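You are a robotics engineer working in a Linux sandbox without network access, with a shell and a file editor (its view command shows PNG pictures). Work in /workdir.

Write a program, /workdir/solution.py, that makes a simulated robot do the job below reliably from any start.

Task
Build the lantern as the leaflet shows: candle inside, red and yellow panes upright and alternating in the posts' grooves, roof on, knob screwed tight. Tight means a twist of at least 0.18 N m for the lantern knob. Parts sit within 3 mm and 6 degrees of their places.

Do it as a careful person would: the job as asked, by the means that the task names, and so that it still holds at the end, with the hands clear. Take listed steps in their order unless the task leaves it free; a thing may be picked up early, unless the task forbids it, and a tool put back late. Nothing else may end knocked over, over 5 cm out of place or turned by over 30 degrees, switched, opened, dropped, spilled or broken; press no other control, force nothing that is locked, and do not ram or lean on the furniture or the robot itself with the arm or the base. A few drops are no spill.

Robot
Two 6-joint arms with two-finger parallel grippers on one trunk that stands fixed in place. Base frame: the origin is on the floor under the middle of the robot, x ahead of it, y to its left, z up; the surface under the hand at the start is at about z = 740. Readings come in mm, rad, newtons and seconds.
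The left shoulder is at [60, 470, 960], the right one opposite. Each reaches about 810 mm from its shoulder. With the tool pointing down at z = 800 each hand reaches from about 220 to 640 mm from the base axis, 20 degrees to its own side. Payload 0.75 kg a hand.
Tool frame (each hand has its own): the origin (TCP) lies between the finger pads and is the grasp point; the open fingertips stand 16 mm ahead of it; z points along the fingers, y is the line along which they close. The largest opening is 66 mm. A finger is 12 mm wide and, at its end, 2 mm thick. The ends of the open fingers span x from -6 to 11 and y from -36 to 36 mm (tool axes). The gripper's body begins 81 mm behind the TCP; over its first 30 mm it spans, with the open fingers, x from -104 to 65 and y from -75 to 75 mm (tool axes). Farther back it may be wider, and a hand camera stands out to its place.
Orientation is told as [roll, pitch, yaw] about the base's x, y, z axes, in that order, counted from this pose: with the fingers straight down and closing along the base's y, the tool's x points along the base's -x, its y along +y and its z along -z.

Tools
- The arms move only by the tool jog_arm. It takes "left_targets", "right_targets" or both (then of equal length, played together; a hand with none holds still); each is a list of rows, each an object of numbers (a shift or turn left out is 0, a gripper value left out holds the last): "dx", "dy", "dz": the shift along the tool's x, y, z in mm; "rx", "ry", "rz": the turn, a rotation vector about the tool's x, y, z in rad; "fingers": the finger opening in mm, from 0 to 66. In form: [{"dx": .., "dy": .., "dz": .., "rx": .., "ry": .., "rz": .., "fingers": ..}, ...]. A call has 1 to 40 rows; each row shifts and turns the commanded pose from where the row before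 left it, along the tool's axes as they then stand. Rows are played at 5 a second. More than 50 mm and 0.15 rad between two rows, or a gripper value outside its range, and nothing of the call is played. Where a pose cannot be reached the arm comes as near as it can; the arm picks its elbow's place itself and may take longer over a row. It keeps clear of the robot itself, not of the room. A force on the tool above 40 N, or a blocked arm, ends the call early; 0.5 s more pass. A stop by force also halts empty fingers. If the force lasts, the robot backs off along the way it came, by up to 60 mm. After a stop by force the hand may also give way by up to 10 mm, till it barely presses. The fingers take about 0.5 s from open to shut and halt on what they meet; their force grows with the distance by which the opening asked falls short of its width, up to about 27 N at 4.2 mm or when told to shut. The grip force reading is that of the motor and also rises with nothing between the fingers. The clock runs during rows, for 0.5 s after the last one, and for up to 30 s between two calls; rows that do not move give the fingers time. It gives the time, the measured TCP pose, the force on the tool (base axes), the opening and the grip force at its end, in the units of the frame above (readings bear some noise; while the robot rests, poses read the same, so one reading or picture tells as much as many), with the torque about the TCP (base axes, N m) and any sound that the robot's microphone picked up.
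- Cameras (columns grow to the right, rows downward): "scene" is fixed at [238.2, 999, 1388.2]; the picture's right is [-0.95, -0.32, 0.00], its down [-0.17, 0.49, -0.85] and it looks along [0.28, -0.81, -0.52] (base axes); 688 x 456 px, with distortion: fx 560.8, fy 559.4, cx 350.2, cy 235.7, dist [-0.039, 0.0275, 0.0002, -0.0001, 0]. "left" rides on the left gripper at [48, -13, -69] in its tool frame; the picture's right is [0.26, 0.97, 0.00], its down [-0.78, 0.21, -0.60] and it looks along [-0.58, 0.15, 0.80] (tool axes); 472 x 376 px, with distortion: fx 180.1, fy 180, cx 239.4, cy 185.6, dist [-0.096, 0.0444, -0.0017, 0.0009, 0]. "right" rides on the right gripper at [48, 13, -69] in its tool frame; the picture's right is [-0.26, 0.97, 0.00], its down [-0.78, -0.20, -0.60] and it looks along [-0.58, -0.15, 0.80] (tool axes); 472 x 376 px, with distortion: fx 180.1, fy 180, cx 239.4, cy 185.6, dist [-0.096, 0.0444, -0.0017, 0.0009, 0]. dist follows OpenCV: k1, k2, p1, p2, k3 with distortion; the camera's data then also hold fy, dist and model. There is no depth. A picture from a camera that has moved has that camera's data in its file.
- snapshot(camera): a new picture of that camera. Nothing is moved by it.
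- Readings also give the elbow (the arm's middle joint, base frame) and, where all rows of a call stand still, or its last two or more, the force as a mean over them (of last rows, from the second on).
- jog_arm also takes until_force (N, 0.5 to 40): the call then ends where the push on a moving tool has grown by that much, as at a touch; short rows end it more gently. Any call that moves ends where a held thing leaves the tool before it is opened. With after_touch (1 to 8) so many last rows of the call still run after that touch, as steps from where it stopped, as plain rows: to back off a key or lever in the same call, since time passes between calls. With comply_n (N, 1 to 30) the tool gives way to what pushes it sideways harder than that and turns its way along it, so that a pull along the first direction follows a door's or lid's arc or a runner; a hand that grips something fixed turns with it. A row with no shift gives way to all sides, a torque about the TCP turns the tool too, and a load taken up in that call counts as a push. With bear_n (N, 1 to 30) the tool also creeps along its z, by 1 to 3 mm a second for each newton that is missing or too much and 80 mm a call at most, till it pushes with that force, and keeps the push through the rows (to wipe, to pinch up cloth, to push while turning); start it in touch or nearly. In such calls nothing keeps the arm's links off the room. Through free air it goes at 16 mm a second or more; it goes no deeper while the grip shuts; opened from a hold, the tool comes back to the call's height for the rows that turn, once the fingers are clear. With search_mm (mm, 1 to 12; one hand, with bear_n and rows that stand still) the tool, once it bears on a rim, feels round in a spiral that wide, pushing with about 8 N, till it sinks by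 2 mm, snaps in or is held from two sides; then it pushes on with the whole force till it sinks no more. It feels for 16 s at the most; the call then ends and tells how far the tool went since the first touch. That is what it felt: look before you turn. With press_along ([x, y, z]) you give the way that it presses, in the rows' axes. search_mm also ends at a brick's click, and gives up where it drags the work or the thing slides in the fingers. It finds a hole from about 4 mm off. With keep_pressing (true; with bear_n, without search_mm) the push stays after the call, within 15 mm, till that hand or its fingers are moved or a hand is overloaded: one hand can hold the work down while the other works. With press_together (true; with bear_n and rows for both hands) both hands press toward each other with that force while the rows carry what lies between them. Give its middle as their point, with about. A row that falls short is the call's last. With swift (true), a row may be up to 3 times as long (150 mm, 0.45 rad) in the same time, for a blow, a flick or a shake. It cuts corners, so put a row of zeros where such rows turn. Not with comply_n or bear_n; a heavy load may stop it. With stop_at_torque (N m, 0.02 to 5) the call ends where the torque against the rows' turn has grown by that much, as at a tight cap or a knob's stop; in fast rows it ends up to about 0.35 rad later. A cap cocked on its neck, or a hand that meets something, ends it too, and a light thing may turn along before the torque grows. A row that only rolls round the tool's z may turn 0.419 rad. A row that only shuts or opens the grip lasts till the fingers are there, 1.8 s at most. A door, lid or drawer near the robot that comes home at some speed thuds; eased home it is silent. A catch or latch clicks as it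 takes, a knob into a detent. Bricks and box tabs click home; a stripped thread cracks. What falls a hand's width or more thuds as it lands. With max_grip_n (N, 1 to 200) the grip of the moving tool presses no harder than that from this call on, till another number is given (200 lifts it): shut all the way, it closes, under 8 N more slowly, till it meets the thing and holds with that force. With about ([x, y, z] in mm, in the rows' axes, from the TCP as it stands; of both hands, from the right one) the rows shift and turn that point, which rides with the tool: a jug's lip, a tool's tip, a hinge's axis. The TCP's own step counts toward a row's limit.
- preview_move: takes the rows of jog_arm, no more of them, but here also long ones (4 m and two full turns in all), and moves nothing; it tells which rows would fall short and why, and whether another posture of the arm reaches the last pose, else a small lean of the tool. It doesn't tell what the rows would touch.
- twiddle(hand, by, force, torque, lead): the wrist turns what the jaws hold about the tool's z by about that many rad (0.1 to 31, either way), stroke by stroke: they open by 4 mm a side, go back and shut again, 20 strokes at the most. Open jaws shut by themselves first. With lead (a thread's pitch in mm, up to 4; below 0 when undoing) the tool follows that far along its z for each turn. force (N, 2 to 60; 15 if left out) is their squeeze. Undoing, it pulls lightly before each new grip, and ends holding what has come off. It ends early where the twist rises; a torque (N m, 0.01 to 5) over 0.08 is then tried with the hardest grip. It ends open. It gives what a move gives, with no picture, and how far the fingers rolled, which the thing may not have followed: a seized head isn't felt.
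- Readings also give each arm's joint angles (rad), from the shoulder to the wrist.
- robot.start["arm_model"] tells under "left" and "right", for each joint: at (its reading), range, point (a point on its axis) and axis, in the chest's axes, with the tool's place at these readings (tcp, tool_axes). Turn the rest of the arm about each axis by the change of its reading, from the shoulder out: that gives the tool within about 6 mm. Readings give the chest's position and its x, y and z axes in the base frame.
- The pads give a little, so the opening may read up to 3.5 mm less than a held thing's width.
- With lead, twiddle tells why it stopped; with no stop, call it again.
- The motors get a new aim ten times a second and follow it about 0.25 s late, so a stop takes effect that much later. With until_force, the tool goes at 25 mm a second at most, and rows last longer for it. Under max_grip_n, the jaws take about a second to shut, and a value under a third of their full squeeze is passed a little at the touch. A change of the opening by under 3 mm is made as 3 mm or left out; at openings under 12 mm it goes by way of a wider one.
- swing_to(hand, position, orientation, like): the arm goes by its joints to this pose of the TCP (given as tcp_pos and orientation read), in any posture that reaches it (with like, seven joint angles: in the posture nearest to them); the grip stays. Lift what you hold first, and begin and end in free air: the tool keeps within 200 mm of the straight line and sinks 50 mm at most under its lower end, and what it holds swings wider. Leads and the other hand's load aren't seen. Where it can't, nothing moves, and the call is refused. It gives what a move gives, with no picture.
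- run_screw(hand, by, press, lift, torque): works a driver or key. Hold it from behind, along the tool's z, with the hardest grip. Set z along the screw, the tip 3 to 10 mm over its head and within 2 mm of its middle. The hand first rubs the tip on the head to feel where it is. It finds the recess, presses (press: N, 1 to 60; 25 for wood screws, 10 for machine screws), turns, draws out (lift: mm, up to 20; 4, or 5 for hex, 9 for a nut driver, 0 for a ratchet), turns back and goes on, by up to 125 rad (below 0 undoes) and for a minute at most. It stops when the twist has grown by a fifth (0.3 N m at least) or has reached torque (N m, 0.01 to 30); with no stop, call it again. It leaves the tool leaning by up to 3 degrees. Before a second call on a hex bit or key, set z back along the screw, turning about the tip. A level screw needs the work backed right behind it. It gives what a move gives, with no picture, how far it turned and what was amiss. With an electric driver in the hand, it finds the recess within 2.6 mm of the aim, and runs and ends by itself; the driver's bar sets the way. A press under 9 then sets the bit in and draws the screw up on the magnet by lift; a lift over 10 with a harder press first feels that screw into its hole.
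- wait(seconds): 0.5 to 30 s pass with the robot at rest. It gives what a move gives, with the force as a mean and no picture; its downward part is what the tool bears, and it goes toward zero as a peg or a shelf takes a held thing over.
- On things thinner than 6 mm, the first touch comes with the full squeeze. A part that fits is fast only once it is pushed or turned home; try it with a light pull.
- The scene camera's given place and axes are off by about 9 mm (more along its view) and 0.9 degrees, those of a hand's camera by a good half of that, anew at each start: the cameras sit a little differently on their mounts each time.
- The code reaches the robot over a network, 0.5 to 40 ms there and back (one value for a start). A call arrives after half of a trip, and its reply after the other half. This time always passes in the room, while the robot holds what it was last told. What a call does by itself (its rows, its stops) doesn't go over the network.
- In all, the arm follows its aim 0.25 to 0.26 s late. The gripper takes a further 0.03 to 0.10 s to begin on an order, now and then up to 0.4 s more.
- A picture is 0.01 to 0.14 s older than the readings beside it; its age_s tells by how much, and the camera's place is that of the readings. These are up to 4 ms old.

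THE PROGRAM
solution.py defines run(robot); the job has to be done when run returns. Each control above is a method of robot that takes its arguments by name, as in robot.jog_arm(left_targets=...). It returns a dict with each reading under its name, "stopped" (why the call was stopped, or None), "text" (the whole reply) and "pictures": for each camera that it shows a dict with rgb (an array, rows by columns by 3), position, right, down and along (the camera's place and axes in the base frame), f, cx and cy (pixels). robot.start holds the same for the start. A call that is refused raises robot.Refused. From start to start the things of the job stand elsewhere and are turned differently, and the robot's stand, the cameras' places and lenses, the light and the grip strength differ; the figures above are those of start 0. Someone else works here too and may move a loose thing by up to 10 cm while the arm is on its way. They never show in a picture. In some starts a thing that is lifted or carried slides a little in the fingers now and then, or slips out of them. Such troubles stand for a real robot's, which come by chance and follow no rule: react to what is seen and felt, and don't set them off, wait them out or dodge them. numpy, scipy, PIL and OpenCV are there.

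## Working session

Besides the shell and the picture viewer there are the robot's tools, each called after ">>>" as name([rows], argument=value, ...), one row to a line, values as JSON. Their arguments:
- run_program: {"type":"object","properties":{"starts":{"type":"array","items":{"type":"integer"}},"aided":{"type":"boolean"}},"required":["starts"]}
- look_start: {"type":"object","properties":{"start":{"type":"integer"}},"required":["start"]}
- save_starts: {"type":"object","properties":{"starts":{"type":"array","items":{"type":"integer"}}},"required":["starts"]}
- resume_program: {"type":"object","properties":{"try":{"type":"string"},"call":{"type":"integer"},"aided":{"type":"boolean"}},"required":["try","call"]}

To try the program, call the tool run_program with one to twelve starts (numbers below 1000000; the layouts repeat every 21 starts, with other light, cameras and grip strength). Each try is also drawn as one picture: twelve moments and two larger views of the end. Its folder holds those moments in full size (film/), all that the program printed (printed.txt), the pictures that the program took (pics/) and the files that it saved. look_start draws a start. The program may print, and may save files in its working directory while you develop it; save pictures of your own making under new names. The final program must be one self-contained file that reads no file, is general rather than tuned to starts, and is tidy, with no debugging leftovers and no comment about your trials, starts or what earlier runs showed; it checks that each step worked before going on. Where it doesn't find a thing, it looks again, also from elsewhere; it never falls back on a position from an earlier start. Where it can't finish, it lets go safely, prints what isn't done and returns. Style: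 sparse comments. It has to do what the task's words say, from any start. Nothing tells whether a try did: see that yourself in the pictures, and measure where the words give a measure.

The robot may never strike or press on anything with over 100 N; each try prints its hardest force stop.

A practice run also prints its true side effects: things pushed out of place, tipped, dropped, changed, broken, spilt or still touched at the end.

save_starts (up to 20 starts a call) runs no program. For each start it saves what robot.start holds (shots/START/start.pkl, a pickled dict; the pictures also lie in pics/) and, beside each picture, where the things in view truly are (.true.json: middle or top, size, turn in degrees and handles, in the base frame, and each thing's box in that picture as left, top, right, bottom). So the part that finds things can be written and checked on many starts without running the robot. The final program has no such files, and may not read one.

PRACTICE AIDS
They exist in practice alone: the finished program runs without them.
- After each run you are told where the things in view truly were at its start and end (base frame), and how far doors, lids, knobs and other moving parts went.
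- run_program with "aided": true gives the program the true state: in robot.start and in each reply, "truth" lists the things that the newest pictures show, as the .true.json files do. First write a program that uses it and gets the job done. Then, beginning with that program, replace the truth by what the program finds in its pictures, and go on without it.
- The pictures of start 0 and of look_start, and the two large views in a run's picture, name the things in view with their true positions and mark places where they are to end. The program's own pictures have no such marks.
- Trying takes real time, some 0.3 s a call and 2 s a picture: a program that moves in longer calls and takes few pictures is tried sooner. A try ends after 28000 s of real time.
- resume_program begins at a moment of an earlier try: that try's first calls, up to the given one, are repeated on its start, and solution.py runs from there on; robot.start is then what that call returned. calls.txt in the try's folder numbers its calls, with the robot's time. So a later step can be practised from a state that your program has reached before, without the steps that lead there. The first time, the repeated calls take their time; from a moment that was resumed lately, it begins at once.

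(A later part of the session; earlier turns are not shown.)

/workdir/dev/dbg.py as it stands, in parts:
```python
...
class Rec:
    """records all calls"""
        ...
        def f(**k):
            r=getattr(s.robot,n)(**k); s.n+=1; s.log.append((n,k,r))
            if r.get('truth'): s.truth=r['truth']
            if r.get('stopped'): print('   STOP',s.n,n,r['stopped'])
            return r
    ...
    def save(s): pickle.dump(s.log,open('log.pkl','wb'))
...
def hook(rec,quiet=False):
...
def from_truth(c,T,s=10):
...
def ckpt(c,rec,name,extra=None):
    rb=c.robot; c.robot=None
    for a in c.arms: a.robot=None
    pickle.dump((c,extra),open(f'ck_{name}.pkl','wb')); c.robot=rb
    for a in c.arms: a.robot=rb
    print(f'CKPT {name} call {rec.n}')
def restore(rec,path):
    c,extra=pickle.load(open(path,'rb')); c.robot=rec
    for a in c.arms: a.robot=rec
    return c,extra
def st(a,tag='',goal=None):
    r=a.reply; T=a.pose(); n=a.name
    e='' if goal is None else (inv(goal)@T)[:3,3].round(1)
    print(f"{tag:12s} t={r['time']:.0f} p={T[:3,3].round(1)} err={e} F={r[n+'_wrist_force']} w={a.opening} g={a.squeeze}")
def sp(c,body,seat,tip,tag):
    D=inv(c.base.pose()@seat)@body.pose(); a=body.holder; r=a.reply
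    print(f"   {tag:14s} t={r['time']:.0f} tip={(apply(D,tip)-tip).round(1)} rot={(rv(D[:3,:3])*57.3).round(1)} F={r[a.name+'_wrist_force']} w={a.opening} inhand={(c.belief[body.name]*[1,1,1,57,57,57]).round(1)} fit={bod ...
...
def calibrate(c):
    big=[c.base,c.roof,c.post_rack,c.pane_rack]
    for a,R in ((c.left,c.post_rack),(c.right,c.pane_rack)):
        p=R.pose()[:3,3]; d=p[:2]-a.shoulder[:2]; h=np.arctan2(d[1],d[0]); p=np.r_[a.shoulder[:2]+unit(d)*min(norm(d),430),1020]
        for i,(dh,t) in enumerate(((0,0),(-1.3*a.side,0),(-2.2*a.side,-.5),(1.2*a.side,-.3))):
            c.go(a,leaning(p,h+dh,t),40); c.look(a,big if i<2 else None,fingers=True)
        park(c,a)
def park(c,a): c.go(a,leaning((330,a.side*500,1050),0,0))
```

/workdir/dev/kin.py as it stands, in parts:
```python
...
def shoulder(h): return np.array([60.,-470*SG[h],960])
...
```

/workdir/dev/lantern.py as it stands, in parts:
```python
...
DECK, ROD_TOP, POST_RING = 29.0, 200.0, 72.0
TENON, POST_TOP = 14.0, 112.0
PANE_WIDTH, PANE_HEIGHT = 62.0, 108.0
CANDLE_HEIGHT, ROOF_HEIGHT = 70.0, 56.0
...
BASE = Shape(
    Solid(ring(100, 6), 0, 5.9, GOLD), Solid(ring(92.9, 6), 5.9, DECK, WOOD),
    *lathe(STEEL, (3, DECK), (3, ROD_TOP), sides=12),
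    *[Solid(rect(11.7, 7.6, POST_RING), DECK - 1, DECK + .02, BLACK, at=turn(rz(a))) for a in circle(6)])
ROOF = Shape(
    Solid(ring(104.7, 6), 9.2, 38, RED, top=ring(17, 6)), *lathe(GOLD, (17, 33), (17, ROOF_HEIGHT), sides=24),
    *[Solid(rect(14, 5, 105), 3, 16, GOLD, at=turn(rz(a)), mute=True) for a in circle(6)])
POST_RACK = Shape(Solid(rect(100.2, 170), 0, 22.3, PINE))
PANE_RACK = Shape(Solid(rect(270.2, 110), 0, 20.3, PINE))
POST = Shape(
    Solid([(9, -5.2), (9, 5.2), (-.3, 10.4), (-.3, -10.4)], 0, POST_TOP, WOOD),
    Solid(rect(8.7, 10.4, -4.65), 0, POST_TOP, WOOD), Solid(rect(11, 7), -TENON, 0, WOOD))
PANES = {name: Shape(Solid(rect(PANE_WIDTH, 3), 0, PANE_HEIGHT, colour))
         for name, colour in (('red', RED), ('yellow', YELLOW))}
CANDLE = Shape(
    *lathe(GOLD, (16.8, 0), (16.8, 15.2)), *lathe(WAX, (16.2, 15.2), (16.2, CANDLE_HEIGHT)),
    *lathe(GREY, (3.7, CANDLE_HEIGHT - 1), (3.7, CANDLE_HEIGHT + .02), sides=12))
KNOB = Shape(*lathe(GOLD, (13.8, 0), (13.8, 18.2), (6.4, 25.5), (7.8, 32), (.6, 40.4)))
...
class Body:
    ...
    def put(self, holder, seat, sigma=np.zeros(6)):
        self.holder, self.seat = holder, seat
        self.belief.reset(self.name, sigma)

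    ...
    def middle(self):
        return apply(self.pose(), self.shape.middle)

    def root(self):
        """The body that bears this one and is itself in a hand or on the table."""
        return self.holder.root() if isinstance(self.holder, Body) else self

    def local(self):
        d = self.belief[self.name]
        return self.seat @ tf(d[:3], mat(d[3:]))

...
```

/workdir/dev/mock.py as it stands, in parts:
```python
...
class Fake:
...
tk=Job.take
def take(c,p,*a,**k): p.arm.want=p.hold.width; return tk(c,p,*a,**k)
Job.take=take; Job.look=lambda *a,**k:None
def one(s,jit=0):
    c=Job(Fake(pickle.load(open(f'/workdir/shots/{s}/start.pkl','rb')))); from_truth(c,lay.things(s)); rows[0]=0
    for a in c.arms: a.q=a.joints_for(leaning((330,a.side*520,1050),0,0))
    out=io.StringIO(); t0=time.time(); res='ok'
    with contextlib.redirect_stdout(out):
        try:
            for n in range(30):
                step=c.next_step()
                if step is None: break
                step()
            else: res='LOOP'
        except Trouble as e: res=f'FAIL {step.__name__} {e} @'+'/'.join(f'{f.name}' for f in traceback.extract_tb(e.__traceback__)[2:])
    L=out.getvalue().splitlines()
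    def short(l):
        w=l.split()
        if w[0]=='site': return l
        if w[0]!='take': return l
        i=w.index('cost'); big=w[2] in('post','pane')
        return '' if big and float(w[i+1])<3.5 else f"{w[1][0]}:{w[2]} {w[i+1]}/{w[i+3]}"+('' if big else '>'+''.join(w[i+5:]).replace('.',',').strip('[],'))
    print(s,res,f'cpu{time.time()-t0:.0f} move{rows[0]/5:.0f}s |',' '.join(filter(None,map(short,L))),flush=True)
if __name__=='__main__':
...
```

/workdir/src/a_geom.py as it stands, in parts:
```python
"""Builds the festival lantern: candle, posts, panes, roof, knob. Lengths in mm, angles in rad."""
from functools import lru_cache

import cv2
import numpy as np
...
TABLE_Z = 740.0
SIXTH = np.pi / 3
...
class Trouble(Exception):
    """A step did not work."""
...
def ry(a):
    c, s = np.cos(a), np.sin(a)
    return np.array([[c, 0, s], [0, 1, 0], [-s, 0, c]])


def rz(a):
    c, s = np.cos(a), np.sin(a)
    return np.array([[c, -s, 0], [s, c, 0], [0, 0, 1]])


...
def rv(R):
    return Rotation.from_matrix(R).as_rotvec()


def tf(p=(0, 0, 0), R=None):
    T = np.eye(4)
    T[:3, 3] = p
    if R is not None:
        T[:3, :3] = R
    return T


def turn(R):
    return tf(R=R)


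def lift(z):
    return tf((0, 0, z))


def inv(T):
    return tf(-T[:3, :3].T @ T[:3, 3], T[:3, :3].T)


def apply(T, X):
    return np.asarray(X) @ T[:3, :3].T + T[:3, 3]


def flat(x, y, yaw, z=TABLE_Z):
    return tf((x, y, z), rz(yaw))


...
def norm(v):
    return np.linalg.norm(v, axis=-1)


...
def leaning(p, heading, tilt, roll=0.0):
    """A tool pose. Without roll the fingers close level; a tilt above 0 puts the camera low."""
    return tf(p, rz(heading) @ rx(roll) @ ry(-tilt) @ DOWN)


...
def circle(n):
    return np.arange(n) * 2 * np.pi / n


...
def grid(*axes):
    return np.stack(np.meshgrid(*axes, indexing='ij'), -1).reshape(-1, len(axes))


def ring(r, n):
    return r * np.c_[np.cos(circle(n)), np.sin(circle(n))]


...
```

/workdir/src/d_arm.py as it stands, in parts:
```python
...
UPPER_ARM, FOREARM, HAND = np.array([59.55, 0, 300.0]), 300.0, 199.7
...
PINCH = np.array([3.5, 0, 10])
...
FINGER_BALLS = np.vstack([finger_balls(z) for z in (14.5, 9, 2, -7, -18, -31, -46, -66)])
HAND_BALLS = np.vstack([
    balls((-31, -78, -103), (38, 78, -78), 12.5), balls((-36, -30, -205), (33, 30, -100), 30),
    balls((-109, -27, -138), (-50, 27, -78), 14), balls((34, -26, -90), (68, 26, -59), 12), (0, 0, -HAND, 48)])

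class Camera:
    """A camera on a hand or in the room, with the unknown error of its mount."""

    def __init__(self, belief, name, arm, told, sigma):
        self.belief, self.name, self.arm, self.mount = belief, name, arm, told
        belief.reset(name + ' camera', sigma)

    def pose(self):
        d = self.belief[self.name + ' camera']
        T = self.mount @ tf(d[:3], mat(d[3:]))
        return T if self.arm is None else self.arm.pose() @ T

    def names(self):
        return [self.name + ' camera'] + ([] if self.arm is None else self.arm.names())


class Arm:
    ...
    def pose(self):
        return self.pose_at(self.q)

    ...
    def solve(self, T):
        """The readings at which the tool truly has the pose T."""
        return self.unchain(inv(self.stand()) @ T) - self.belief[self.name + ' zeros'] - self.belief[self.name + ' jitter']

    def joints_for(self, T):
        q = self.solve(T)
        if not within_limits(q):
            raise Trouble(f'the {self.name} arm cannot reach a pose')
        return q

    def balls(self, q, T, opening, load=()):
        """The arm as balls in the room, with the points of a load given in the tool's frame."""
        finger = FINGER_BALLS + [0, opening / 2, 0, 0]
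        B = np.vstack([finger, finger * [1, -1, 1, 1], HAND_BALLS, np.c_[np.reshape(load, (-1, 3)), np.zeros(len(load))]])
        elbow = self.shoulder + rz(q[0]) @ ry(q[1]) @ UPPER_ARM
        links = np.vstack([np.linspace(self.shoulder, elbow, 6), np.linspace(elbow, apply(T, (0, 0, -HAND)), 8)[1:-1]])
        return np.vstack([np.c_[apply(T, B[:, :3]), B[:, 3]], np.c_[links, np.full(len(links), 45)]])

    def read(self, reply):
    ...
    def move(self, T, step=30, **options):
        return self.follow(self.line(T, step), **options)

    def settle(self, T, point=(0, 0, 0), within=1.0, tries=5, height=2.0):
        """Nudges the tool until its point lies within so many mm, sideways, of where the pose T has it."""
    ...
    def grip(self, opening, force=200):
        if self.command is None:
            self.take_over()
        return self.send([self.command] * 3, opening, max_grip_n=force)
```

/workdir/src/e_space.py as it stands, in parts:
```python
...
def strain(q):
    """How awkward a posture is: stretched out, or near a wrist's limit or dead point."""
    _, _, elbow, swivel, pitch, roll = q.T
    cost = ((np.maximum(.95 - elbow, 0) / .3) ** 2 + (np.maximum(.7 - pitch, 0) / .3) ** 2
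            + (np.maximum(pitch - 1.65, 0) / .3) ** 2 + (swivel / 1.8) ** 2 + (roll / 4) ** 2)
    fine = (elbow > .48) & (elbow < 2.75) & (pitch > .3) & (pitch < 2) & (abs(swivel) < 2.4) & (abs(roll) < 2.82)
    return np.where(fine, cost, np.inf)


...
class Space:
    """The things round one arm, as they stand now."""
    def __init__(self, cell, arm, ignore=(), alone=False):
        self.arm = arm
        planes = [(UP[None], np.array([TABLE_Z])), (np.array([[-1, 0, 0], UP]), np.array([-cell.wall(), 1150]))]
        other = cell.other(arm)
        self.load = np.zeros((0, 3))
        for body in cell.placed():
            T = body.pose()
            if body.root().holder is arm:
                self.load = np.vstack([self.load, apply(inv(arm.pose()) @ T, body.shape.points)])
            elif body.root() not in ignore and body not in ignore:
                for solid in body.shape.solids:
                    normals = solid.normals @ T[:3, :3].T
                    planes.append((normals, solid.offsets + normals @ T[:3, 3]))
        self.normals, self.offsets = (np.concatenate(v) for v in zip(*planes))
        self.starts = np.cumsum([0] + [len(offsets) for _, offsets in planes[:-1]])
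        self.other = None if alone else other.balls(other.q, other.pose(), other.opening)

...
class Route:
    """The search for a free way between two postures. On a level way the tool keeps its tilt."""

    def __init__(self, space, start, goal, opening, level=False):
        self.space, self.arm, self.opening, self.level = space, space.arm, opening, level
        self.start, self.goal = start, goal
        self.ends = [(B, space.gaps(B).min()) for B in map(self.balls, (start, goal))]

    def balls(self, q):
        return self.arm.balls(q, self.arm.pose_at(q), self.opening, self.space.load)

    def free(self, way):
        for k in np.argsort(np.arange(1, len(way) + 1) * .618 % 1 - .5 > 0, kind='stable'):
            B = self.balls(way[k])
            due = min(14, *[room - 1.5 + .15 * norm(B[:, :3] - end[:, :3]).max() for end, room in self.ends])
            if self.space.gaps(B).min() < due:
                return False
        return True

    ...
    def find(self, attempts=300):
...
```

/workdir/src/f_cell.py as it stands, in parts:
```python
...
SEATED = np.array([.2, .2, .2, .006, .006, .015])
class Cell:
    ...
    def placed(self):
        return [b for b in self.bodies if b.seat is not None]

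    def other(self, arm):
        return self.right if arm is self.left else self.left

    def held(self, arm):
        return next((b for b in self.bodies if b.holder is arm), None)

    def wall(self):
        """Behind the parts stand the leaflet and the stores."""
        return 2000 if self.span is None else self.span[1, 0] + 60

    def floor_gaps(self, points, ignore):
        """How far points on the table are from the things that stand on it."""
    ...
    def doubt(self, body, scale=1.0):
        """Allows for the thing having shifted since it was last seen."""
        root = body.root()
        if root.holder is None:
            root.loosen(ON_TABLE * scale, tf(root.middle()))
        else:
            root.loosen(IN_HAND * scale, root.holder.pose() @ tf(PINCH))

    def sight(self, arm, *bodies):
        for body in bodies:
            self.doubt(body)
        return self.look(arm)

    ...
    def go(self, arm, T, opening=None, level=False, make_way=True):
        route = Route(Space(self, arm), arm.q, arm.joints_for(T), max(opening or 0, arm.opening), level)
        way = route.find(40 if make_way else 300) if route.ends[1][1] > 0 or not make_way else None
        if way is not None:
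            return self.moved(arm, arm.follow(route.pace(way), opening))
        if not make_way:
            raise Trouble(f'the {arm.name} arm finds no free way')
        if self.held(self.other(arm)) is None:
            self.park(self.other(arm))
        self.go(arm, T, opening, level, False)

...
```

```bash
cd /workdir; python3 - <<'E'
p='src/e_space.py'; s=open(p).read()
s=s.replace('''    _, _, elbow, swivel, pitch, roll = q.T
    cost = ((np.maximum(.95 - elbow, 0) / .3) ** 2 + (np.maximum(.7 - pitch, 0) / .3) ** 2
            + (np.maximum(pitch - 1.65, 0) / .3) ** 2 + (swivel / 1.8) ** 2 + (roll / 4) ** 2)
    fine = (elbow > .48) & (elbow < 2.75) & (pitch > .3) & (pitch < 2) & (abs(swivel) < 2.4) & (abs(roll) < 2.82)
    return np.where(fine, cost, np.inf)
''','''    _, shoulder, elbow, swivel, pitch, roll = q.T
    cost = ((np.maximum([shoulder - .9, .95 - elbow, .7 - pitch, pitch - 1.65, abs(roll) - 2.5], 0) / .3) ** 2).sum(0)
    fine = ((q > [-2, -1.5, .48, -2.4, .3, -2.82]) & (q < [2, 1.12, 2.75, 2.4, 2, 2.82])).all(-1)
    return np.where(fine, cost + (swivel / 1.8) ** 2 + (roll / 4) ** 2, np.inf)
''')
s=s.replace('''        for k in np.argsort(np.arange(1, len(way) + 1) * .618 % 1 - .5 > 0, kind='stable'):
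            B = self.balls(way[k])
''','''        for q in [*way[::4], *way]:
            B = self.balls(q)
''')
s=s.replace('''    def __init__(self, space, start, goal, opening, level=False):
        self.space, self.arm, self.opening, self.level = space, space.arm, opening, level
''','''    def __init__(self, space, start, goal, opening, load, level=False):
        self.space, self.arm, self.opening, self.load, self.level = space, space.arm, opening, load, level
''').replace("self.opening, self.space.load)","self.opening, self.load)")
s=s.replace('''        other = cell.other(arm)
        self.load = np.zeros((0, 3))
        for body in cell.placed():
            T = body.pose()
            if body.root().holder is arm:
                self.load = np.vstack([self.load, apply(inv(arm.pose()) @ T, body.shape.points)])
            elif body.root() not in ignore and body not in ignore:
''','''        other = cell.other(arm)
        for body in cell.placed():
            T = body.pose()
            if body.root().holder is not arm and body.root() not in ignore and body not in ignore:
''')
s=s.replace('''        self.other = None if alone''','''        self.other = None if alone''')
open(p,'w').write(s)
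p='src/f_cell.py'; s=open(p).read()
s=s.replace('''        route = Route(Space(self, arm), arm.q, arm.joints_for(T), max(opening or 0, arm.opening), level)
''','''        load = self.bulk(self.held(arm), arm.pose())
        route = Route(Space(self, arm), arm.q, arm.joints_for(T), max(opening or 0, arm.opening), load, level)
''')
s=s.replace('''    def wall(self):''','''    def bulk(self, body, frame):
        """The points of a thing and of what it bears, in a frame."""
        return np.vstack([np.zeros((0, 3))] + [apply(inv(frame) @ b.pose(), b.shape.points)
                                               for b in self.placed() if body in (b, b.root())])

    def wall(self):''')
open(p,'w').write(s)
p='src/a_geom.py'; s=open(p).read()
s=s.replace("from functools import lru_cache\n","from functools import lru_cache\nfrom heapq import heappop, heappush\n")
open(p,'w').write(s)
E
cat > src/g_plans.py <<'E'
# ---------------------------------------------------------------- choosing how to carry a thing

class Hold:
    """A way to pinch a thing: the tool's pose in the thing's frame. Only a final hold serves to put it down."""

    def __init__(self, point, heading, tilt, width, cost=0.0, final=True):
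        self.pose = leaning(point, heading, np.radians(tilt)) @ tf(-PINCH)
        self.tilt, self.width, self.opening, self.cost, self.final = tilt, width, width + 20, cost, final

    def balls(self, opening):
        B = hand_balls(opening)
        return np.c_[apply(self.pose, B[:, :3]), B[:, 3]]


class Handling:
    """The holds for a kind of thing, which looks the same after each of so many equal turns."""

    def __init__(self, holds, spins, level=False):
        self.holds, self.spins, self.level = holds, circle(spins), level

    @lru_cache(None)
    def passes(self, given):
        """The (cost, hold, spin) with which the other hand can take the thing over."""
        options, A = [], given.balls(given.width)
        for hold in () if self.level else self.holds:
            B = np.vstack([hold.balls(hold.width), hold.balls(hold.opening)])
            for spin in self.spins[::max(len(self.spins) // 8, 1)]:
                gaps = cdist(A[:, :3], B[:, :3] @ rz(spin).T) - A[:, 3:] - B[:, 3]
                fingers, hands = gaps.min(), gaps[np.ix_(A[:, 3] > 11, B[:, 3] > 11)].min()
                if fingers > 5 and hands > 20:
                    options.append((hold.cost + (max(45 - hands, 0) / 25) ** 2 + max(9 - fingers, 0) / 3, hold, spin))
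        return options


class Grasp:
    """One hand's turn at a thing. If it takes over from the other hand, meeting is where that one holds it."""

    def __init__(self, arm, hold, spin):
        self.arm, self.hold, self.spin, self.meeting = arm, hold, turn(rz(spin)), None


class Plan:
    def __init__(self, cost, body, grasps, target=None):
        self.cost, self.body, self.grasps, self.target = cost, body, grasps, target

    def __lt__(self, other):
        return self.cost < other.cost


def cheapest(plans):
    return min((plan for plan in plans if plan), default=None)


def axis_holds(height, width, tilts, headings=(0,), final=True):
    return [Hold((0, 0, height), heading, tilt, width, cost, final)
            for tilt, cost in tilts.items() for heading in headings]


BASE_HANDLING = Handling(axis_holds(
    ROD_TOP - 26, 6, {0: .3, -15: .2, 20: .5, -30: 0, -45: 0, -60: .3, -75: 1, 40: 1.5, 60: 2.5, 75: 3},
    circle(3) / 6), 6, level=True)
ROOF_HANDLING = Handling(axis_holds(
    47, 34, {0: 0, -15: .4, 15: .4, -30: 1, 30: 1, -42: 2, 42: 2}, circle(3) / 6), 6, level=True)
CANDLE_HANDLING = Handling(
    axis_holds(55, 32, {-60: 0, 60: .3, 72: .6}) + axis_holds(36, 32, {60: .3, 72: .6})
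    + axis_holds(58, 32, {0: 0, -25: 0, 25: 0, -45: .2, 45: .2}), 24)
KNOB_HANDLING = Handling(
    axis_holds(11, 28, {0: 0})
    + axis_holds(9, 28, {90: 0, -90: 0, 110: .3, -110: .3, 130: .8, -128: .8, 70: .5, -70: .5, 180: 0}, final=False)
    + axis_holds(11, 28, {25: .3, -25: .3, 45: .6, -38: .6}, final=False), 24)
POST_HANDLING = Handling([Hold((0, 0, POST_TOP - 18), np.pi / 2 + k * SIXTH, tilt, 18, (tilt / 25) ** 2 + (k % 3 > 0))
                          for k in range(6) for tilt in (0, -15, 15, -30, 30)], 1)
PANE_TOP_HOLDS = [Hold((3, 0, PANE_HEIGHT - 16), heading, tilt, 3, cost) for heading, tilt, cost in (
    (0, 0, 0), (0, -12, 0), (0, -25, .6), (0, -38, 1.5), (np.pi, 22, .6), (np.pi, 35, 1.2))]
PANE_HANDLING = Handling(PANE_TOP_HOLDS + [
    Hold((-19, 0, height), heading, tilt, 3, cost, final=False) for heading, tilt, height, cost in (
        (0, 78, 72, 0), (0, 70, 70, .3), (0, 85, 78, .3), (0, 60, 70, .6), (0, 45, 85, 1),
        (np.pi, -60, 80, .5), (np.pi, -45, 85, .8))], 2)

MEETING_TURNS = Rotation.from_euler('yxz', grid(circle(16), (-.35, 0, .35), (-.5, 0, .5))).as_matrix()
MEETING_PLACES = grid((330, 400, 470), (-110, 0, 110), (960, 1040))


class Planner(Cell):
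    def cost_to_take(self, space, G, hold):
        if abs(G[2, 1]) > .45:
            return np.inf
        return hold.cost + 6 * abs(G[2, 1]) + space.cost([G @ lift(-50), G @ lift(-22), G, lift(25) @ G], hold.opening)

    def cost_to_place(self, space, G, hold, entry):
        return space.cost([lift(entry + 20) @ G, lift(entry / 2) @ G, G, G @ lift(-35)], hold.width + 12)

    def meeting(self, spaces, body, giver, taker):
        """The (cost, pose) of the thing in the air at which it passes most easily from hand to hand."""
        tools = {giver.arm: giver.hold.pose, taker.arm: taker.spin @ taker.hold.pose}
        across = apply(tools[self.left], (0, 0, -HAND)) - apply(tools[self.right], (0, 0, -HAND))
        R = MEETING_TURNS @ Rotation.align_vectors([(0, 1, 0)], [across])[0].as_matrix()
        M = np.tile(np.eye(4), (len(MEETING_PLACES), len(R), 1, 1))
        M[..., :3, :3], M[..., :3, 3] = R, MEETING_PLACES[:, None] - R @ giver.hold.pose[:3, 3]
        M = M.reshape(-1, 4, 4)
        tipped = (1 - M[:, 2, 2]) / 2
        guess, best = tipped + sum(strain(arm.solve(M @ G)) for arm, G in tools.items()), (np.inf, None)
        for k in np.argsort(guess)[:40]:
            if guess[k] >= best[0] - .3:
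                break
            if spaces[giver.arm].gaps(np.pad(apply(M[k], body.shape.points), ((0, 0), (0, 1)))).min() > 25:
                cost = tipped[k] + sum(spaces[arm].cost([M[k] @ G @ lift(-55), M[k] @ G], 45) for arm, G in tools.items())
                best = min(best, (cost, M[k]), key=lambda option: option[0])
        return best

    def can_carry(self, space, body, grasp, target, entry):
        G = body.pose() @ grasp.spin @ grasp.hold.pose
        ends = grasp.arm.solve(np.array([lift(25) @ G, lift(entry + 20) @ target @ grasp.hold.pose]))
        return Route(space, *ends, grasp.hold.width, self.bulk(body, G), level=True).find(25) is not None

    def choose(self, body, handling, targets, entry=10, final=False):
        """The easiest plan to bring a thing to one of the (cost, pose) targets, if need be from hand to hand."""
        before, after = ({arm: Space(self, arm, ignore, alone=True) for arm in self.arms} for ignore in ((), [body]))
        queue, done, best = [], set(), Plan(np.inf, body, [])
        for arm in self.arms:
            for hold in handling.holds:
                for spin in handling.spins:
                    cost = self.cost_to_take(before[arm], body.pose() @ turn(rz(spin)) @ hold.pose, hold)
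                    heappush(queue, Plan(cost, body, [Grasp(arm, hold, spin)]))
        while queue and queue[0].cost < best.cost - .2:
            plan = heappop(queue)
            last = plan.grasps[-1]
            if (last.arm, last.hold) in done:
                continue
            if len(plan.grasps) > 1 and last.meeting is None:
                more, last.meeting = self.meeting(after, body, plan.grasps[-2], last)
                heappush(queue, Plan(plan.cost + more, body, plan.grasps))
                continue
            if not handling.level:
                done.add((last.arm, last.hold))
            for cost, T in sorted(targets, key=lambda target: target[0]) if last.hold.final or not final else ():
                if plan.cost + cost >= best.cost - .2:
                    break
                cost += plan.cost + self.cost_to_place(after[last.arm], T @ last.hold.pose, last.hold, entry)
                if cost < best.cost and (not handling.level or self.can_carry(after[last.arm], body, last, T, entry)):
                    best = Plan(cost, body, plan.grasps, T)
            for cost, hold, spin in handling.passes(last.hold):
                heappush(queue, Plan(plan.cost + 3 + cost, body, plan.grasps + [Grasp(self.other(last.arm), hold, spin)]))
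        return best if best.grasps else None
E
git -C /workdir status >/dev/null 2>&1 || true
python3 - <<'E'
p='/workdir/src/d_arm.py'; s=open(p).read()
s=s.replace('''        finger = FINGER_BALLS + [0, opening / 2, 0, 0]
        B = np.vstack([finger, finger * [1, -1, 1, 1], HAND_BALLS, np.c_[np.reshape(load, (-1, 3)), np.zeros(len(load))]])
''','''        B = np.vstack([hand_balls(opening), np.c_[np.reshape(load, (-1, 3)), np.zeros(len(load))]])
''')
s=s.replace('''class Camera:''','''def hand_balls(opening):
    finger = FINGER_BALLS + [0, opening / 2, 0, 0]
    return np.vstack([finger, finger * [1, -1, 1, 1], HAND_BALLS])


class Camera:''')
open(p,'w').write(s)
E
rm src/g_skills.py
cat > src/h_skills.py <<'E'
# ---------------------------------------------------------------- taking and placing

class Hands(Planner):
    def take(self, body, grasp):
        arm, hold = grasp.arm, grasp.hold

        def back(distance):
            return body.pose() @ grasp.spin @ hold.pose @ lift(-distance)

        self.go(arm, back(50), hold.opening)
        self.sight(arm, body)
        self.move(arm, back(24))
        self.sight(arm, body)
        self.move(arm, back(0), 9)
        arm.settle(back(0), PINCH, 1.2)
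        st(arm, 'at ' + body.name, back(0))  #dev
        arm.grip(0)
        st(arm, 'shut', back(0))  #dev
        if not hold.width - 4.5 < arm.opening < hold.width + 3:
            raise Trouble(f'the fingers did not close on the {body.name}')
        off = inv(back(0) @ tf(PINCH)) @ arm.pose() @ tf(PINCH)
        off = tf(off[:3, 3] * [1, 0, 1], ry(rv(off[:3, :3])[1]))
        body.put(arm, inv(hold.pose @ tf(PINCH) @ off @ tf(-PINCH)))
        self.doubt(body)

    def fetch(self, plan):
        """Picks a thing up and passes it on until the last hand of the plan has it."""
        body, arm = plan.body, plan.grasps[0].arm
        print('fetch', body.name, f'{plan.cost:.1f}', '>'.join(f'{g.arm.name[0]}{g.hold.tilt}' for g in plan.grasps), plan.target[:3, 3].round())  #dev
        self.take(body, plan.grasps[0])
        self.move(arm, lift(38 if body is self.base else 25) @ arm.pose(), 8, learn=False)
        for grasp in plan.grasps[1:]:
            self.go(arm, grasp.meeting @ inv(body.local()))
            self.sight(arm, body)
            self.take(body, grasp)
            self.withdraw(arm, 55)
            arm = grasp.arm
        return arm

    def withdraw(self, arm, distance=35):
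        arm.grip(min(arm.opening + 14, 66))
        self.move(arm, arm.pose() @ lift(-distance), 12)

    def set_down(self, arm, T, level=False):
        body = self.held(arm)
        self.go(arm, lift(30) @ T @ inv(body.local()), level=level)
        self.sight(arm, body)
        self.move(arm, lift(-1) @ T @ inv(body.local()), 5, learn=False)
        body.put(None, T)
        self.doubt(body, 2)
        self.withdraw(arm)

    def insert(self, arm, seat, entry, tip=(0, 0, 0), level=False, shifts=((0, 0),)):
        """Lowers the held part into its seat in the base; it begins to engage at the height entry."""
        body = self.held(arm)

        def tool(height, shift=(0, 0)):
            return self.base.pose() @ seat @ tf((*shift, height)) @ inv(body.local())

        def height():
            return (inv(self.base.pose() @ seat) @ body.pose())[2, 3]

        self.go(arm, tool(entry + 20), level=level)
        for shift in shifts:
            self.sight(arm, body, self.base)
            self.move(arm, tool(entry + 5, shift), 6)
            self.sight(arm, body, self.base)
            arm.settle(tool(entry + 3, shift), apply(body.local(), tip), .8, 4, 1.5)
            sp(self, body, seat, tip, f'over {shift}')  #dev
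            self.move(arm, tool(entry - 7, shift), 2.5, learn=False)
            sp(self, body, seat, tip, 'tried')  #dev
            if height() < entry - 4:
                break
            self.move(arm, tool(entry + 8, shift), 6, learn=False)
        else:
            raise Trouble(f'the {body.name} does not go in')
        self.move(arm, tool(-4), 9, learn=False)
        sp(self, body, seat, tip, 'home')  #dev
        if height() > 2.5:
            raise Trouble(f'the {body.name} sticks')
        body.put(self.base, seat, SEATED)
        self.withdraw(arm)
E
cat > src/i_job.py <<'E'
# ---------------------------------------------------------------- the job

ROOF_SEAT = DECK + POST_TOP - 8
KNOB_SEAT = ROOF_SEAT + ROOF_HEIGHT
FLIP = turn(rz(np.pi))


def post_seat(k):
    return turn(rz(k * SIXTH)) @ tf((POST_RING, 0, DECK))


def pane_seat(k):
    return turn(rz((k + .5) * SIXTH)) @ tf((POST_RING * np.cos(SIXTH / 2), 0, DECK), rz(np.pi / 2))


def lying_knob(x, y, yaw):
    return flat(x, y, yaw, TABLE_Z + 14) @ turn(ry(np.pi / 2)) @ lift(-20)


PANE_TOOLS = np.array([[[[lift(h) @ pane_seat(k) @ flip @ hold.pose for h in (0, POST_TOP + 25)]
                         for hold in PANE_TOP_HOLDS] for flip in (np.eye(4), FLIP)] for k in range(6)])


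class Job(Hands):
    site = None

    def reach(self, arm, xy):
        return norm(np.asarray(xy)[..., :2] - arm.shoulder[:2])

    def shift(self, plan):
        if plan is None:
            raise Trouble('a part is out of reach')
        self.set_down(self.fetch(plan), plan.target, plan.body is self.base)

    def fit(self, plan, entry, tip=(0, 0, 0)):
        if plan is None:
            raise Trouble('a part is out of reach')
        seat = inv(self.base.pose()) @ plan.target
        self.insert(self.fetch(plan), seat, entry, tip, plan.body is self.roof)

    # Where things go on the table

    def site_cost(self, T):
        """How hard the left arm finds the work on a base that stands at T."""
        cost = strain(self.left.solve(T @ PANE_TOOLS.reshape(-1, 4, 4))).reshape(PANE_TOOLS.shape[:4]).max(3)
        cost = (cost + [hold.cost for hold in PANE_TOP_HOLDS]).min((1, 2))
        return cost.max() + cost.mean()

    def sites(self):
        """Free places for the base within easy reach of the left arm, as (cost, pose)."""
        (x0, y0), (x1, y1) = self.span
        S = grid(np.arange(x0 + 52, x1 - 100, 10), np.arange(y0 + 100, y1 + 20, 10), circle(6) / 6)
        S = S[(self.reach(self.left, S) < 560) & (self.reach(self.left, S) > 300)]
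        corners = ring(100, 6)
        rim = np.linspace(corners, np.roll(corners, 1, 0), 5, endpoint=False).reshape(-1, 2) @ [1, 1j]
        rims = (S[:, :2] @ [1, 1j])[:, None] + rim * np.exp(1j * S[:, 2:])
        small = [b for b in (self.candle, self.knob) if b.holder is None]
        room = self.floor_gaps(np.stack([rims.real, rims.imag], -1), [self.base, *small]).min(1)
        room = np.minimum(room, self.floor_gaps(S[:, :2], [self.base, *small]))
        cost = ((np.maximum(36 - room, 0) / 16) ** 2 + norm(S[:, :2] - self.base.pose()[:2, 3]) / 150
                + np.maximum(x0 + 80 - S[:, 0], 0) / 30 + np.maximum(S[:, 1] + 60 - y1, 0) / 60
                + sum(2.5 * (norm(S[:, :2] - b.middle()[:2]) < 135) for b in small))
        sites = [(cost[k] + self.site_cost(flat(*S[k])), flat(*S[k])) for k in np.flatnonzero(room > 11)]
        return sorted((site for site in sites if site[0] < np.inf), key=lambda site: site[0])

    def spots(self, body):
        """Free places for a thing that is in the way, better the more room they have."""
        (x0, y0), (x1, y1) = self.span
        size = 100 if body is self.base else 22
        S = grid(np.arange(x0 + size * .6 + 15, x1 - size, 30), np.arange(y0 + size, y1 - size, 30))
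        room = self.floor_gaps(S, [body]) - size
        if body is not self.base:
            room = np.minimum(room, norm(S - self.site[:2, 3]) - 100 - size)
        reach = self.reach(self.left, S) if body is self.base else np.minimum(*(self.reach(a, S) for a in self.arms))
        cost = ((np.maximum((40 if body is self.base else 100) - room, 0) / 45) ** 2 + np.maximum(reach - 500, 0) / 45
                + np.maximum(380 - reach, 0) / 45 + norm(S - body.middle()[:2]) / 400)
        chosen = []
        for k in np.argsort(cost):
            if room[k] > 20 and len(chosen) < 12 and all(norm(S[k] - xy) > 50 for _, xy in chosen):
                chosen.append((cost[k], S[k]))
        return chosen

    def set_aside(self, body, handling):
        rest = lying_knob if body is self.knob and body.pose()[2, 2] < .5 else flat
        self.shift(self.choose(body, handling, [
            (cost, rest(*xy, yaw)) for cost, xy in self.spots(body) for yaw in circle(6)]))

    # The steps

    def place_base(self):
        sites = self.sites()
        if not sites:
            raise Trouble('there is no room for the base within reach')
        cost, self.site = sites[0]
        print('site', self.site[:2, 3].round(), f'cost {cost:.1f} now {self.site_cost(self.base.pose()):.1f}')  #dev
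        for body, handling in ((self.candle, CANDLE_HANDLING), (self.knob, KNOB_HANDLING)):
            if body.holder is None and norm(body.middle()[:2] - self.site[:2, 3]) < 135:
                return self.set_aside(body, handling)
        plan = self.choose(self.base, BASE_HANDLING, [(0, self.site @ turn(rz(a))) for a in circle(6)])
        return self.shift(plan) if plan else self.set_aside(self.base, BASE_HANDLING)

    def mount_candle(self):
        seats = [(0, self.base.pose() @ lift(DECK) @ turn(rz(a))) for a in circle(24)]
        self.fit(self.choose(self.candle, CANDLE_HANDLING, seats, ROD_TOP - DECK, True), ROD_TOP - DECK)

    def free_seats(self, parts, seat):
        taken = [p.seat[:3, 3] for p in parts if p.holder is self.base]
        return [k for k in range(6) if all(norm(seat(k)[:3, 3] - p) > 20 for p in taken)]

    def mount_post(self):
        far = max(self.free_seats(self.posts, post_seat),
                  key=lambda k: self.reach(self.left, (self.base.pose() @ post_seat(k))[:3, 3]))
        target = [(0, self.base.pose() @ post_seat(far))]
        self.fit(cheapest(self.choose(post, POST_HANDLING, target, TENON, True)
                          for post in self.posts if post.holder is not self.base), TENON, (0, 0, -TENON))

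    def mount_pane(self):
        def seats(pane):
            return [(0, self.base.pose() @ pane_seat(k) @ flip) for k in self.free_seats(self.panes, pane_seat)
                    if (pane.shape is PANES['red']) == (k % 2 == 0) for flip in (np.eye(4), FLIP)]

        self.fit(cheapest(self.choose(pane, PANE_HANDLING, seats(pane), POST_TOP, True)
                          for pane in self.panes if pane.holder is not self.base), POST_TOP)

    def mount_roof(self):
        seats = [(0, self.base.pose() @ lift(ROOF_SEAT) @ turn(rz(a))) for a in circle(6)]
        self.fit(self.choose(self.roof, ROOF_HANDLING, seats, 70, True), ROD_TOP - ROOF_SEAT - 25)

    def mount_knob(self):
        seats = [(0, self.base.pose() @ lift(KNOB_SEAT) @ turn(rz(a))) for a in circle(12)]
        self.fit(self.choose(self.knob, KNOB_HANDLING, seats, 15, True), ROD_TOP - KNOB_SEAT)

    def next_step(self):
        def loose(parts):
            return any(part.holder is not self.base for part in parts)

        if self.site_cost(self.base.pose()) > (3 if self.site is None else 12):
            return self.place_base
        for parts, step in (([self.candle], self.mount_candle), (self.posts, self.mount_post),
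                            (self.panes, self.mount_pane), ([self.roof], self.mount_roof), ([self.knob], self.mount_knob)):
            if loose(parts):
                return step
        return None
E
python3 - <<'E'
p='/workdir/dev/mock.py'; s=open(p).read()
s=s.replace("def take(c,p,*a,**k): p.arm.want=p.hold.width; return tk(c,p,*a,**k)","def take(c,b,p,*a,**k): p.arm.want=p.hold.width; return tk(c,b,p,*a,**k)")
a=s.index("    def short(l):"); b=s.index("    print(s,res")
s=s[:a]+'''    def short(l):
        w=l.replace('[',' ').replace(']',' ').split()
        if w[0]!='fetch': return l
        n=w[1]; cost,ch=w[-5:-3]
        if (n=='post' and float(cost)<3) or (n=='pane' and float(cost)<7) or (n=='roof' and float(cost)<2): return ''
        return f"{n}:{cost}/{ch}"+(f"@{w[-3]}{w[-2]}" if float(w[-1])<760 and n!='base' else '')
'''+s[b:]
s=s.replace("if w[0]=='site'","if 0").replace("'/'.join(f'{f.name}' for f in traceback.extract_tb(e.__traceback__)[2:])","'/'.join(f'{f.name}' for f in traceback.extract_tb(e.__traceback__)[2:]).replace('take/take','take')")
open(p,'w').write(s)
E
cd dev; python3 build.py; time python3 mock.py 2>&1 | cut -c1-250
```

```text
0 FAIL mount_candle a part is out of reach @fit cpu1 move20s | site [430. 172.] cost 4.0 now inf base:0.7/l-45
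2 ok cpu9 move483s | site [355.  81.] cost 1.2 now inf base:0.5/l-30 candle:2.2/r60 knob:6.7/r110>l0
3 FAIL mount_candle a part is out of reach @fit cpu1 move20s | site [436. 182.] cost 1.4 now inf base:0.5/l-30
1 ok cpu11 move493s | site [455. 193.] cost 1.2 now inf base:0.4/l-30 candle:1.3/l-60 knob:5.7/r130>l0
5 FAIL mount_candle a part is out of reach @fit cpu1 move17s | site [404.  93.] cost 2.9 now inf base:0.4/l-30
4 FAIL mount_candle a part is out of reach @fit cpu1 move19s | site [421. 138.] cost 1.5 now inf base:0.5/l-30
7 FAIL mount_post the right arm finds no free way @fit/insert/go/park/go cpu5 move133s | site [386. 125.] cost 3.9 now inf base:1.7/r40 candle:1.8/r-60
6 FAIL mount_knob the right arm finds no free way @fit/fetch/go/go cpu13 move459s | site [527. 198.] cost 4.2 now inf base:0.7/l-45 candle:1.7/l-60 post:4.0/l-15 pane:8.9/r-60>l35 pane:8.9/r-60>l35 knob:8.4/r-110>l0
9 FAIL place_base there is no room for the base within reach @ cpu0 move0s | 
8 ok cpu13 move518s | site [419. 489.] cost 4.8 now inf base:0.6/l-45 candle:1.5/l-60 pane:8.7/r-45>l35 pane:8.8/r-45>l35 pane:9.1/r-45>l35 knob:7.4/r110>l0
10 FAIL mount_knob the left arm finds no free way @fit/fetch/go/go cpu13 move473s | site [471. 284.] cost 0.8 now 3.8 base:0.4/l-30 candle:10.6/r-25>l72 knob:11.9/l-38>r-128>l0
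12 FAIL mount_candle a part is out of reach @fit cpu1 move20s | site [460. 189.] cost 2.1 now inf base:0.7/l-45
11 ok cpu14 move534s | site [437. 131.] cost 2.4 now inf base:0.5/l-30 candle:2.0/l60 pane:7.5/r-60>l22 knob:6.5/r130>l0
13 ok cpu9 move466s | site [402.  56.] cost 4.6 now inf base:0.7/l-45 candle:2.2/r60 post:3.9/l-15 knob:7.7/r110>l0
15 FAIL mount_candle a part is out of reach @fit cpu1 move17s | site [462. 259.] cost 0.6 now 3.6 base:0.3/l-30
14 ok cpu10 move469s | site [422. 626.] cost 3.4 now inf base:0.5/l-30 candle:1.4/l-60 knob:4.9/r110>l0
16 ok cpu14 move519s | site [461. 212.] cost 1.4 now inf base:0.6/l-30 candle:1.5/l-60 pane:7.1/r-60>l22 pane:7.1/r-60>l22 knob:6.6/r-110>l0
17 ok cpu11 move486s | site [429. 209.] cost 0.8 now inf base:0.4/l-30 candle:9.1/r-25>l72 knob:5.1/r110>l0
18 FAIL mount_post the right arm finds no free way @fit/insert/go/park/go cpu2 move90s | candle:3.6/r60
19 ok cpu9 move452s | candle:9.3/r-25>l72 knob:6.4/r-110>l0
real	1m16.124s
user	2m19.782s
sys	0m0.382s
```

```bash
cd /workdir
python3 - <<'E'
p='/workdir/dev/dbg.py'; s=open(p).read()
s=s.replace("def park(c,a): c.go(a,leaning((330,a.side*500,1050),0,0))","def park(c,a): c.park(a)")
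s=s.replace("pickle.dump((c,extra),open(f'ck_{name}.pkl','wb'))","pickle.dump((c,extra),open(f'ck_{name}.pkl','wb'))")
s=s.replace("""    for a in c.arms: a.robot=rec
    return c,extra""","""    for a in c.arms: a.robot=rec
    for b,sh in [(c.base,BASE),(c.roof,ROOF),(c.candle,CANDLE),(c.knob,KNOB),(c.post_rack,POST_RACK),(c.pane_rack,PANE_RACK)]+[(p,POST) for p in c.posts]: b.shape=sh
    for p in c.panes: p.shape=PANES['red' if p.shape.solids[0].colours[0,1]<.3 else 'yellow']
    return c,extra""")
open(p,'w').write(s)
E
cat > solution.py <<'E'
import sys; sys.path.insert(0,'/workdir/dev')
from dbg import *
def run(robot):
    rec=Rec(robot); hook(rec,True)
    try: go(rec)
    finally: rec.save()
def go(rec):
    c=Job(rec); from_truth(c,rec.truth)
    calibrate(c)
    for n in range(20):
        step=c.next_step()
        ckpt(c,rec,f'{n}')
        if step==c.mount_roof: break
        step()
E
```

```text
(no output)
```

>>> run_program(starts=[1,19], aided=true)

```text
start 1: the program crashed; ended at 91 s after 49 calls; force stops 0; side effects: none; picture: runs/012_start1/film.png
truly, at the start (base frame, mm): lantern base middle [545.0, 167.0, 840.0], turned -120.0 degrees; battery candle middle [320.0, 146.0, 775.0], turned -98.0 degrees; lantern post middle [338.0, 455.0, 811.0], turned 179.0 degrees; lantern post middle [337.0, 400.0, 811.0], turned 179.0 degrees; lantern post middle [336.0, 345.0, 811.0], turned 179.0 degrees; lantern post middle [388.0, 454.0, 811.0], turned 179.0 degrees; lantern post middle [387.0, 399.0, 811.0], turned 179.0 degrees; lantern post middle [386.0, 344.0, 811.0], turned 179.0 degrees; yellow lantern pane middle [380.0, -83.0, 802.0], turned -64.0 degrees; red lantern pane middle [421.0, -166.0, 802.0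], turned -64.0 degrees; yellow lantern pane middle [462.0, -250.0, 802.0], turned -64.0 degrees; red lantern pane middle [437.0, -55.0, 802.0], turned -64.0 degrees; yellow lantern pane middle [478.0, -138.0, 802.0], turned -64.0 degrees; red lantern pane middle [519.0, -222.0, 802.0], turned -64.0 degrees; lantern roof middle [591.0, 455.0, 768.0], turned 92.0 degrees; lantern knob middle [684.0, -180.0, 754.0], turned 49.0 degrees
truly, at the end (base frame, mm): lantern base middle [458.0, 202.0, 840.0], turned -160.0 degrees; battery candle middle [317.0, 151.0, 775.0], turned -90.0 degrees; lantern post middle [338.0, 455.0, 811.0], turned 179.0 degrees; lantern post middle [337.0, 400.0, 811.0], turned 179.0 degrees; lantern post middle [336.0, 345.0, 811.0], turned 179.0 degrees; lantern post middle [388.0, 454.0, 811.0], turned 179.0 degrees; lantern post middle [387.0, 399.0, 811.0], turned 179.0 degrees; lantern post middle [386.0, 344.0, 811.0], turned 179.0 degrees; yellow lantern pane middle [380.0, -83.0, 802.0], turned -64.0 degrees; red lantern pane middle [421.0, -166.0, 802.0], turned -64.0 degrees; yellow lantern pane middle [462.0, -250.0, 802.0], turned -64.0 degrees; red lantern pane middle [437.0, -55.0, 802.0], turned -64.0 degrees; yellow lantern pane middle [478.0, -138.0, 802.0], turned -64.0 degrees; red lantern pane middle [519.0, -222.0, 802.0], turned -64.0 degrees; lantern roof middle [591.0, 455.0, 768.0], turned 92.0 degrees; lantern knob middle [684.0, -180.0, 754.0], turned 49.0 degrees
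CKPT 0 call 22
site [455. 193.] cost 1.1 now inf
fetch base 0.4 l-30 [455. 193. 740.]
at base      t=59 p=[543.8 171.3 920. ] err=[0.4 0.  1.3] F=[-1.4, -0.3, -3.8] w=26.0 g=0.2
shut         t=60 p=[544.6 171.7 921. ] err=[ 0.5 -0.7  0.2] F=[10.6, -3.7, 0.9] w=5.5 g=32.5
CKPT 1 call 37
fetch candle 1.3 l-60 [455. 193. 769.]
at candle    t=89 p=[313.6 111.  849.2] err=[ 38.1  13.9 -38.6] F=[2.6, -10.0, -4.5] w=51.5 g=0.0
shut         t=91 p=[314.1 111.7 849.3] err=[ 38.5  13.9 -37.9] F=[2.2, -9.8, -4.7] w=0.0 g=24.2
Traceback (most recent call last):
  File "solution.py", line 5, in run
    try: go(rec)
         ~~^^^^^
  File "solution.py", line 14, in go
    step()
    ~~~~^^
  File "/workdir/dev/lantern.py", line 1368, in mount_candle
    self.fit(self.choose(self.candle, CANDLE_HANDLING, seats, ROD_TOP - DECK, True), ROD_TOP - DECK)
    ~~~~~~~~^^^^^^^^^^^^^^^^^^^^^^^^^^^^^^^^^^^^^^^^^^^^^^^^^^^^^^^^^^^^^^^^^^^^^^^^^^^^^^^^^^^^^^^^
  File "/workdir/dev/lantern.py", line 1303, in fit
    self.insert(self.fetch(plan), seat, entry, tip, plan.body is self.roof)
                ~~~~~~~~~~^^^^^^
  File "/workdir/dev/lantern.py", line 1210, in fetch
    self.take(body, plan.grasps[0])
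    ~~~~~~~~~^^^^^^^^^^^^^^^^^^^^^^
  File "/workdir/dev/lantern.py", line 1200, in take
    raise Trouble(f'the fingers did not close on the {body.name}')
lantern.Trouble: the fingers did not close on the candle

start 19: the program crashed; ended at 187 s after 101 calls; force stops 0; side effects: lantern post3 is still touched; picture: runs/012_start19/film.png
truly, at the start (base frame, mm): lantern base middle [465.0, 169.0, 840.0], turned 93.0 degrees; battery candle middle [532.0, -49.0, 775.0], turned -12.0 degrees; lantern post middle [413.0, 450.0, 811.0], turned 159.0 degrees; lantern post middle [393.0, 399.0, 811.0], turned 159.0 degrees; lantern post middle [373.0, 348.0, 811.0], turned 159.0 degrees; lantern post middle [460.0, 432.0, 811.0], turned 159.0 degrees; lantern post middle [440.0, 381.0, 811.0], turned 159.0 degrees; lantern post middle [420.0, 330.0, 811.0], turned 159.0 degrees; yellow lantern pane middle [390.0, -13.0, 802.0], turned -86.0 degrees; red lantern pane middle [396.0, -106.0, 802.0], turned -86.0 degrees; yellow lantern pane middle [402.0, -199.0, 802.0], turned -86.0 degrees; red lantern pane middle [454.0, -9.0, 802.0], turned -86.0 degrees; yellow lantern pane middle [460.0, -102.0, 802.0], turned -86.0 degrees; red lantern pane middle [466.0, -195.0, 802.0], turned -86.0 degrees; lantern roof middle [633.0, 482.0, 768.0], turned -87.0 degrees; lantern knob middle [591.0, -252.0, 754.0], turned 122.0 degrees
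truly, at the end (base frame, mm): lantern base middle [465.0, 169.0, 840.0], turned 93.0 degrees; battery candle middle [466.0, 169.0, 805.0], turned -25.0 degrees; lantern post middle [413.0, 450.0, 811.0], turned 159.0 degrees; lantern post middle [393.0, 399.0, 811.0], turned 159.0 degrees; lantern post middle [469.0, 97.0, 817.0], turned -87.0 degrees; lantern post middle [524.0, 208.0, 840.0], turned 35.0 degrees; lantern post middle [440.0, 381.0, 811.0], turned 159.0 degrees; lantern post middle [529.0, 137.0, 817.0], turned -27.0 degrees; yellow lantern pane middle [390.0, -13.0, 802.0], turned -86.0 degrees; red lantern pane middle [396.0, -106.0, 802.0], turned -86.0 degrees; yellow lantern pane middle [402.0, -199.0, 802.0], turned -86.0 degrees; red lantern pane middle [454.0, -9.0, 802.0], turned -86.0 degrees; yellow lantern pane middle [460.0, -102.0, 802.0], turned -86.0 degrees; red lantern pane middle [466.0, -195.0, 802.0], turned -86.0 degrees; lantern roof middle [633.0, 482.0, 768.0], turned -87.0 degrees; lantern knob middle [591.0, -252.0, 754.0], turned 122.0 degrees
fit=0.56/23
   home           t=126 tip=[ 0.9 -1.4  0.3] rot=[-0.3 -0.3  0. ] F=[-4.6, 2.5, 7.6] w=17.1 inhand=[ 0.1 -0.   1.4  0.4 -0.2  0.8] fit=0.56/23
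CKPT 2 call 70
fetch post 2 0.5 l0 [471.  98. 769.]
at post 2    t=140 p=[373.  346.4 866.2] err=[ 0.9 -0.6 -0.2] F=[2.2, 0.0, 2.4] w=38.1 g=0.1
shut         t=142 p=[373.1 346.3 865.5] err=[ 0.9 -0.4  0.5] F=[3.0, 0.1, 4.1] w=17.1 g=29.9
   over (0, 0)    t=155 tip=[-0.4 -0.  17.3] rot=[ 0.1 -0.  -0.1] F=[-8.9, 8.3, -0.1] w=17.1 inhand=[ 0.7 -0.1  0.4  1.  -0.7  0.8] fit=0.69/23
   tried          t=157 tip=[-0.3 -1.7  5.1] rot=[-0.2  0.  -0. ] F=[-6.0, 5.5, 0.4] w=17.1 inhand=[ 0.7 -0.1  0.4  1.  -0.7  0.8] fit=0.69/23
   home           t=158 tip=[1.5 0.3 2. ] rot=[ 0.2 -0.4 -0.1] F=[6.9, -5.8, 12.5] w=17.1 inhand=[ 0.7 -0.1  0.4  1.  -0.7  0.8] fit=0.69/23
CKPT 3 call 87
fetch post 3 0.2 l0 [526. 208. 769.]
at post 3    t=171 p=[461.  435.4 864. ] err=[-0.4  0.5  2. ] F=[-1.7, -0.4, 1.8] w=38.1 g=0.0
shut         t=172 p=[461.  435.4 864. ] err=[-0.4  0.5  2. ] F=[-0.2, -1.9, 2.3] w=17.1 g=30.4
   over (0, 0)    t=184 tip=[-0.8  0.8 17.7] rot=[0.2 0.1 0.1] F=[1.1, -0.3, 2.3] w=17.1 inhand=[-0.  -0.3 -0.4  0.1 -0.3 -1.4] fit=0.77/30
   tried          t=186 tip=[-0.6 -1.9 14.2] rot=[-0.4  0.1 -0. ] F=[1.3, -0.8, 9.2] w=17.1 inhand=[-0.  -0.3 -0.4  0.1 -0.3 -1.4] fit=0.77/30
Traceback (most recent call last):
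  File "solution.py", line 5, in run
    try: go(rec)
         ~~^^^^^
  File "solution.py", line 14, in go
    step()
    ~~~~^^
  File "/workdir/dev/lantern.py", line 1378, in mount_post
    self.fit(cheapest(self.choose(post, POST_HANDLING, target, TENON, True)
    ~~~~~~~~^^^^^^^^^^^^^^^^^^^^^^^^^^^^^^^^^^^^^^^^^^^^^^^^^^^^^^^^^^^^^^^
  File "/workdir/dev/lantern.py", line 1303, in fit
    self.insert(self.fetch(plan), seat, entry, tip, plan.body is self.roof)
    ~~~~~~~~~~~^^^^^^^^^^^^^^^^^^^^^^^^^^^^^^^^^^^^^^^^^^^^^^^^^^^^^^^^^^^^
  File "/workdir/dev/lantern.py", line 1256, in insert
    raise Trouble(f'the {body.name} does not go in')
lantern.Trouble: the post 3 does not go in
```

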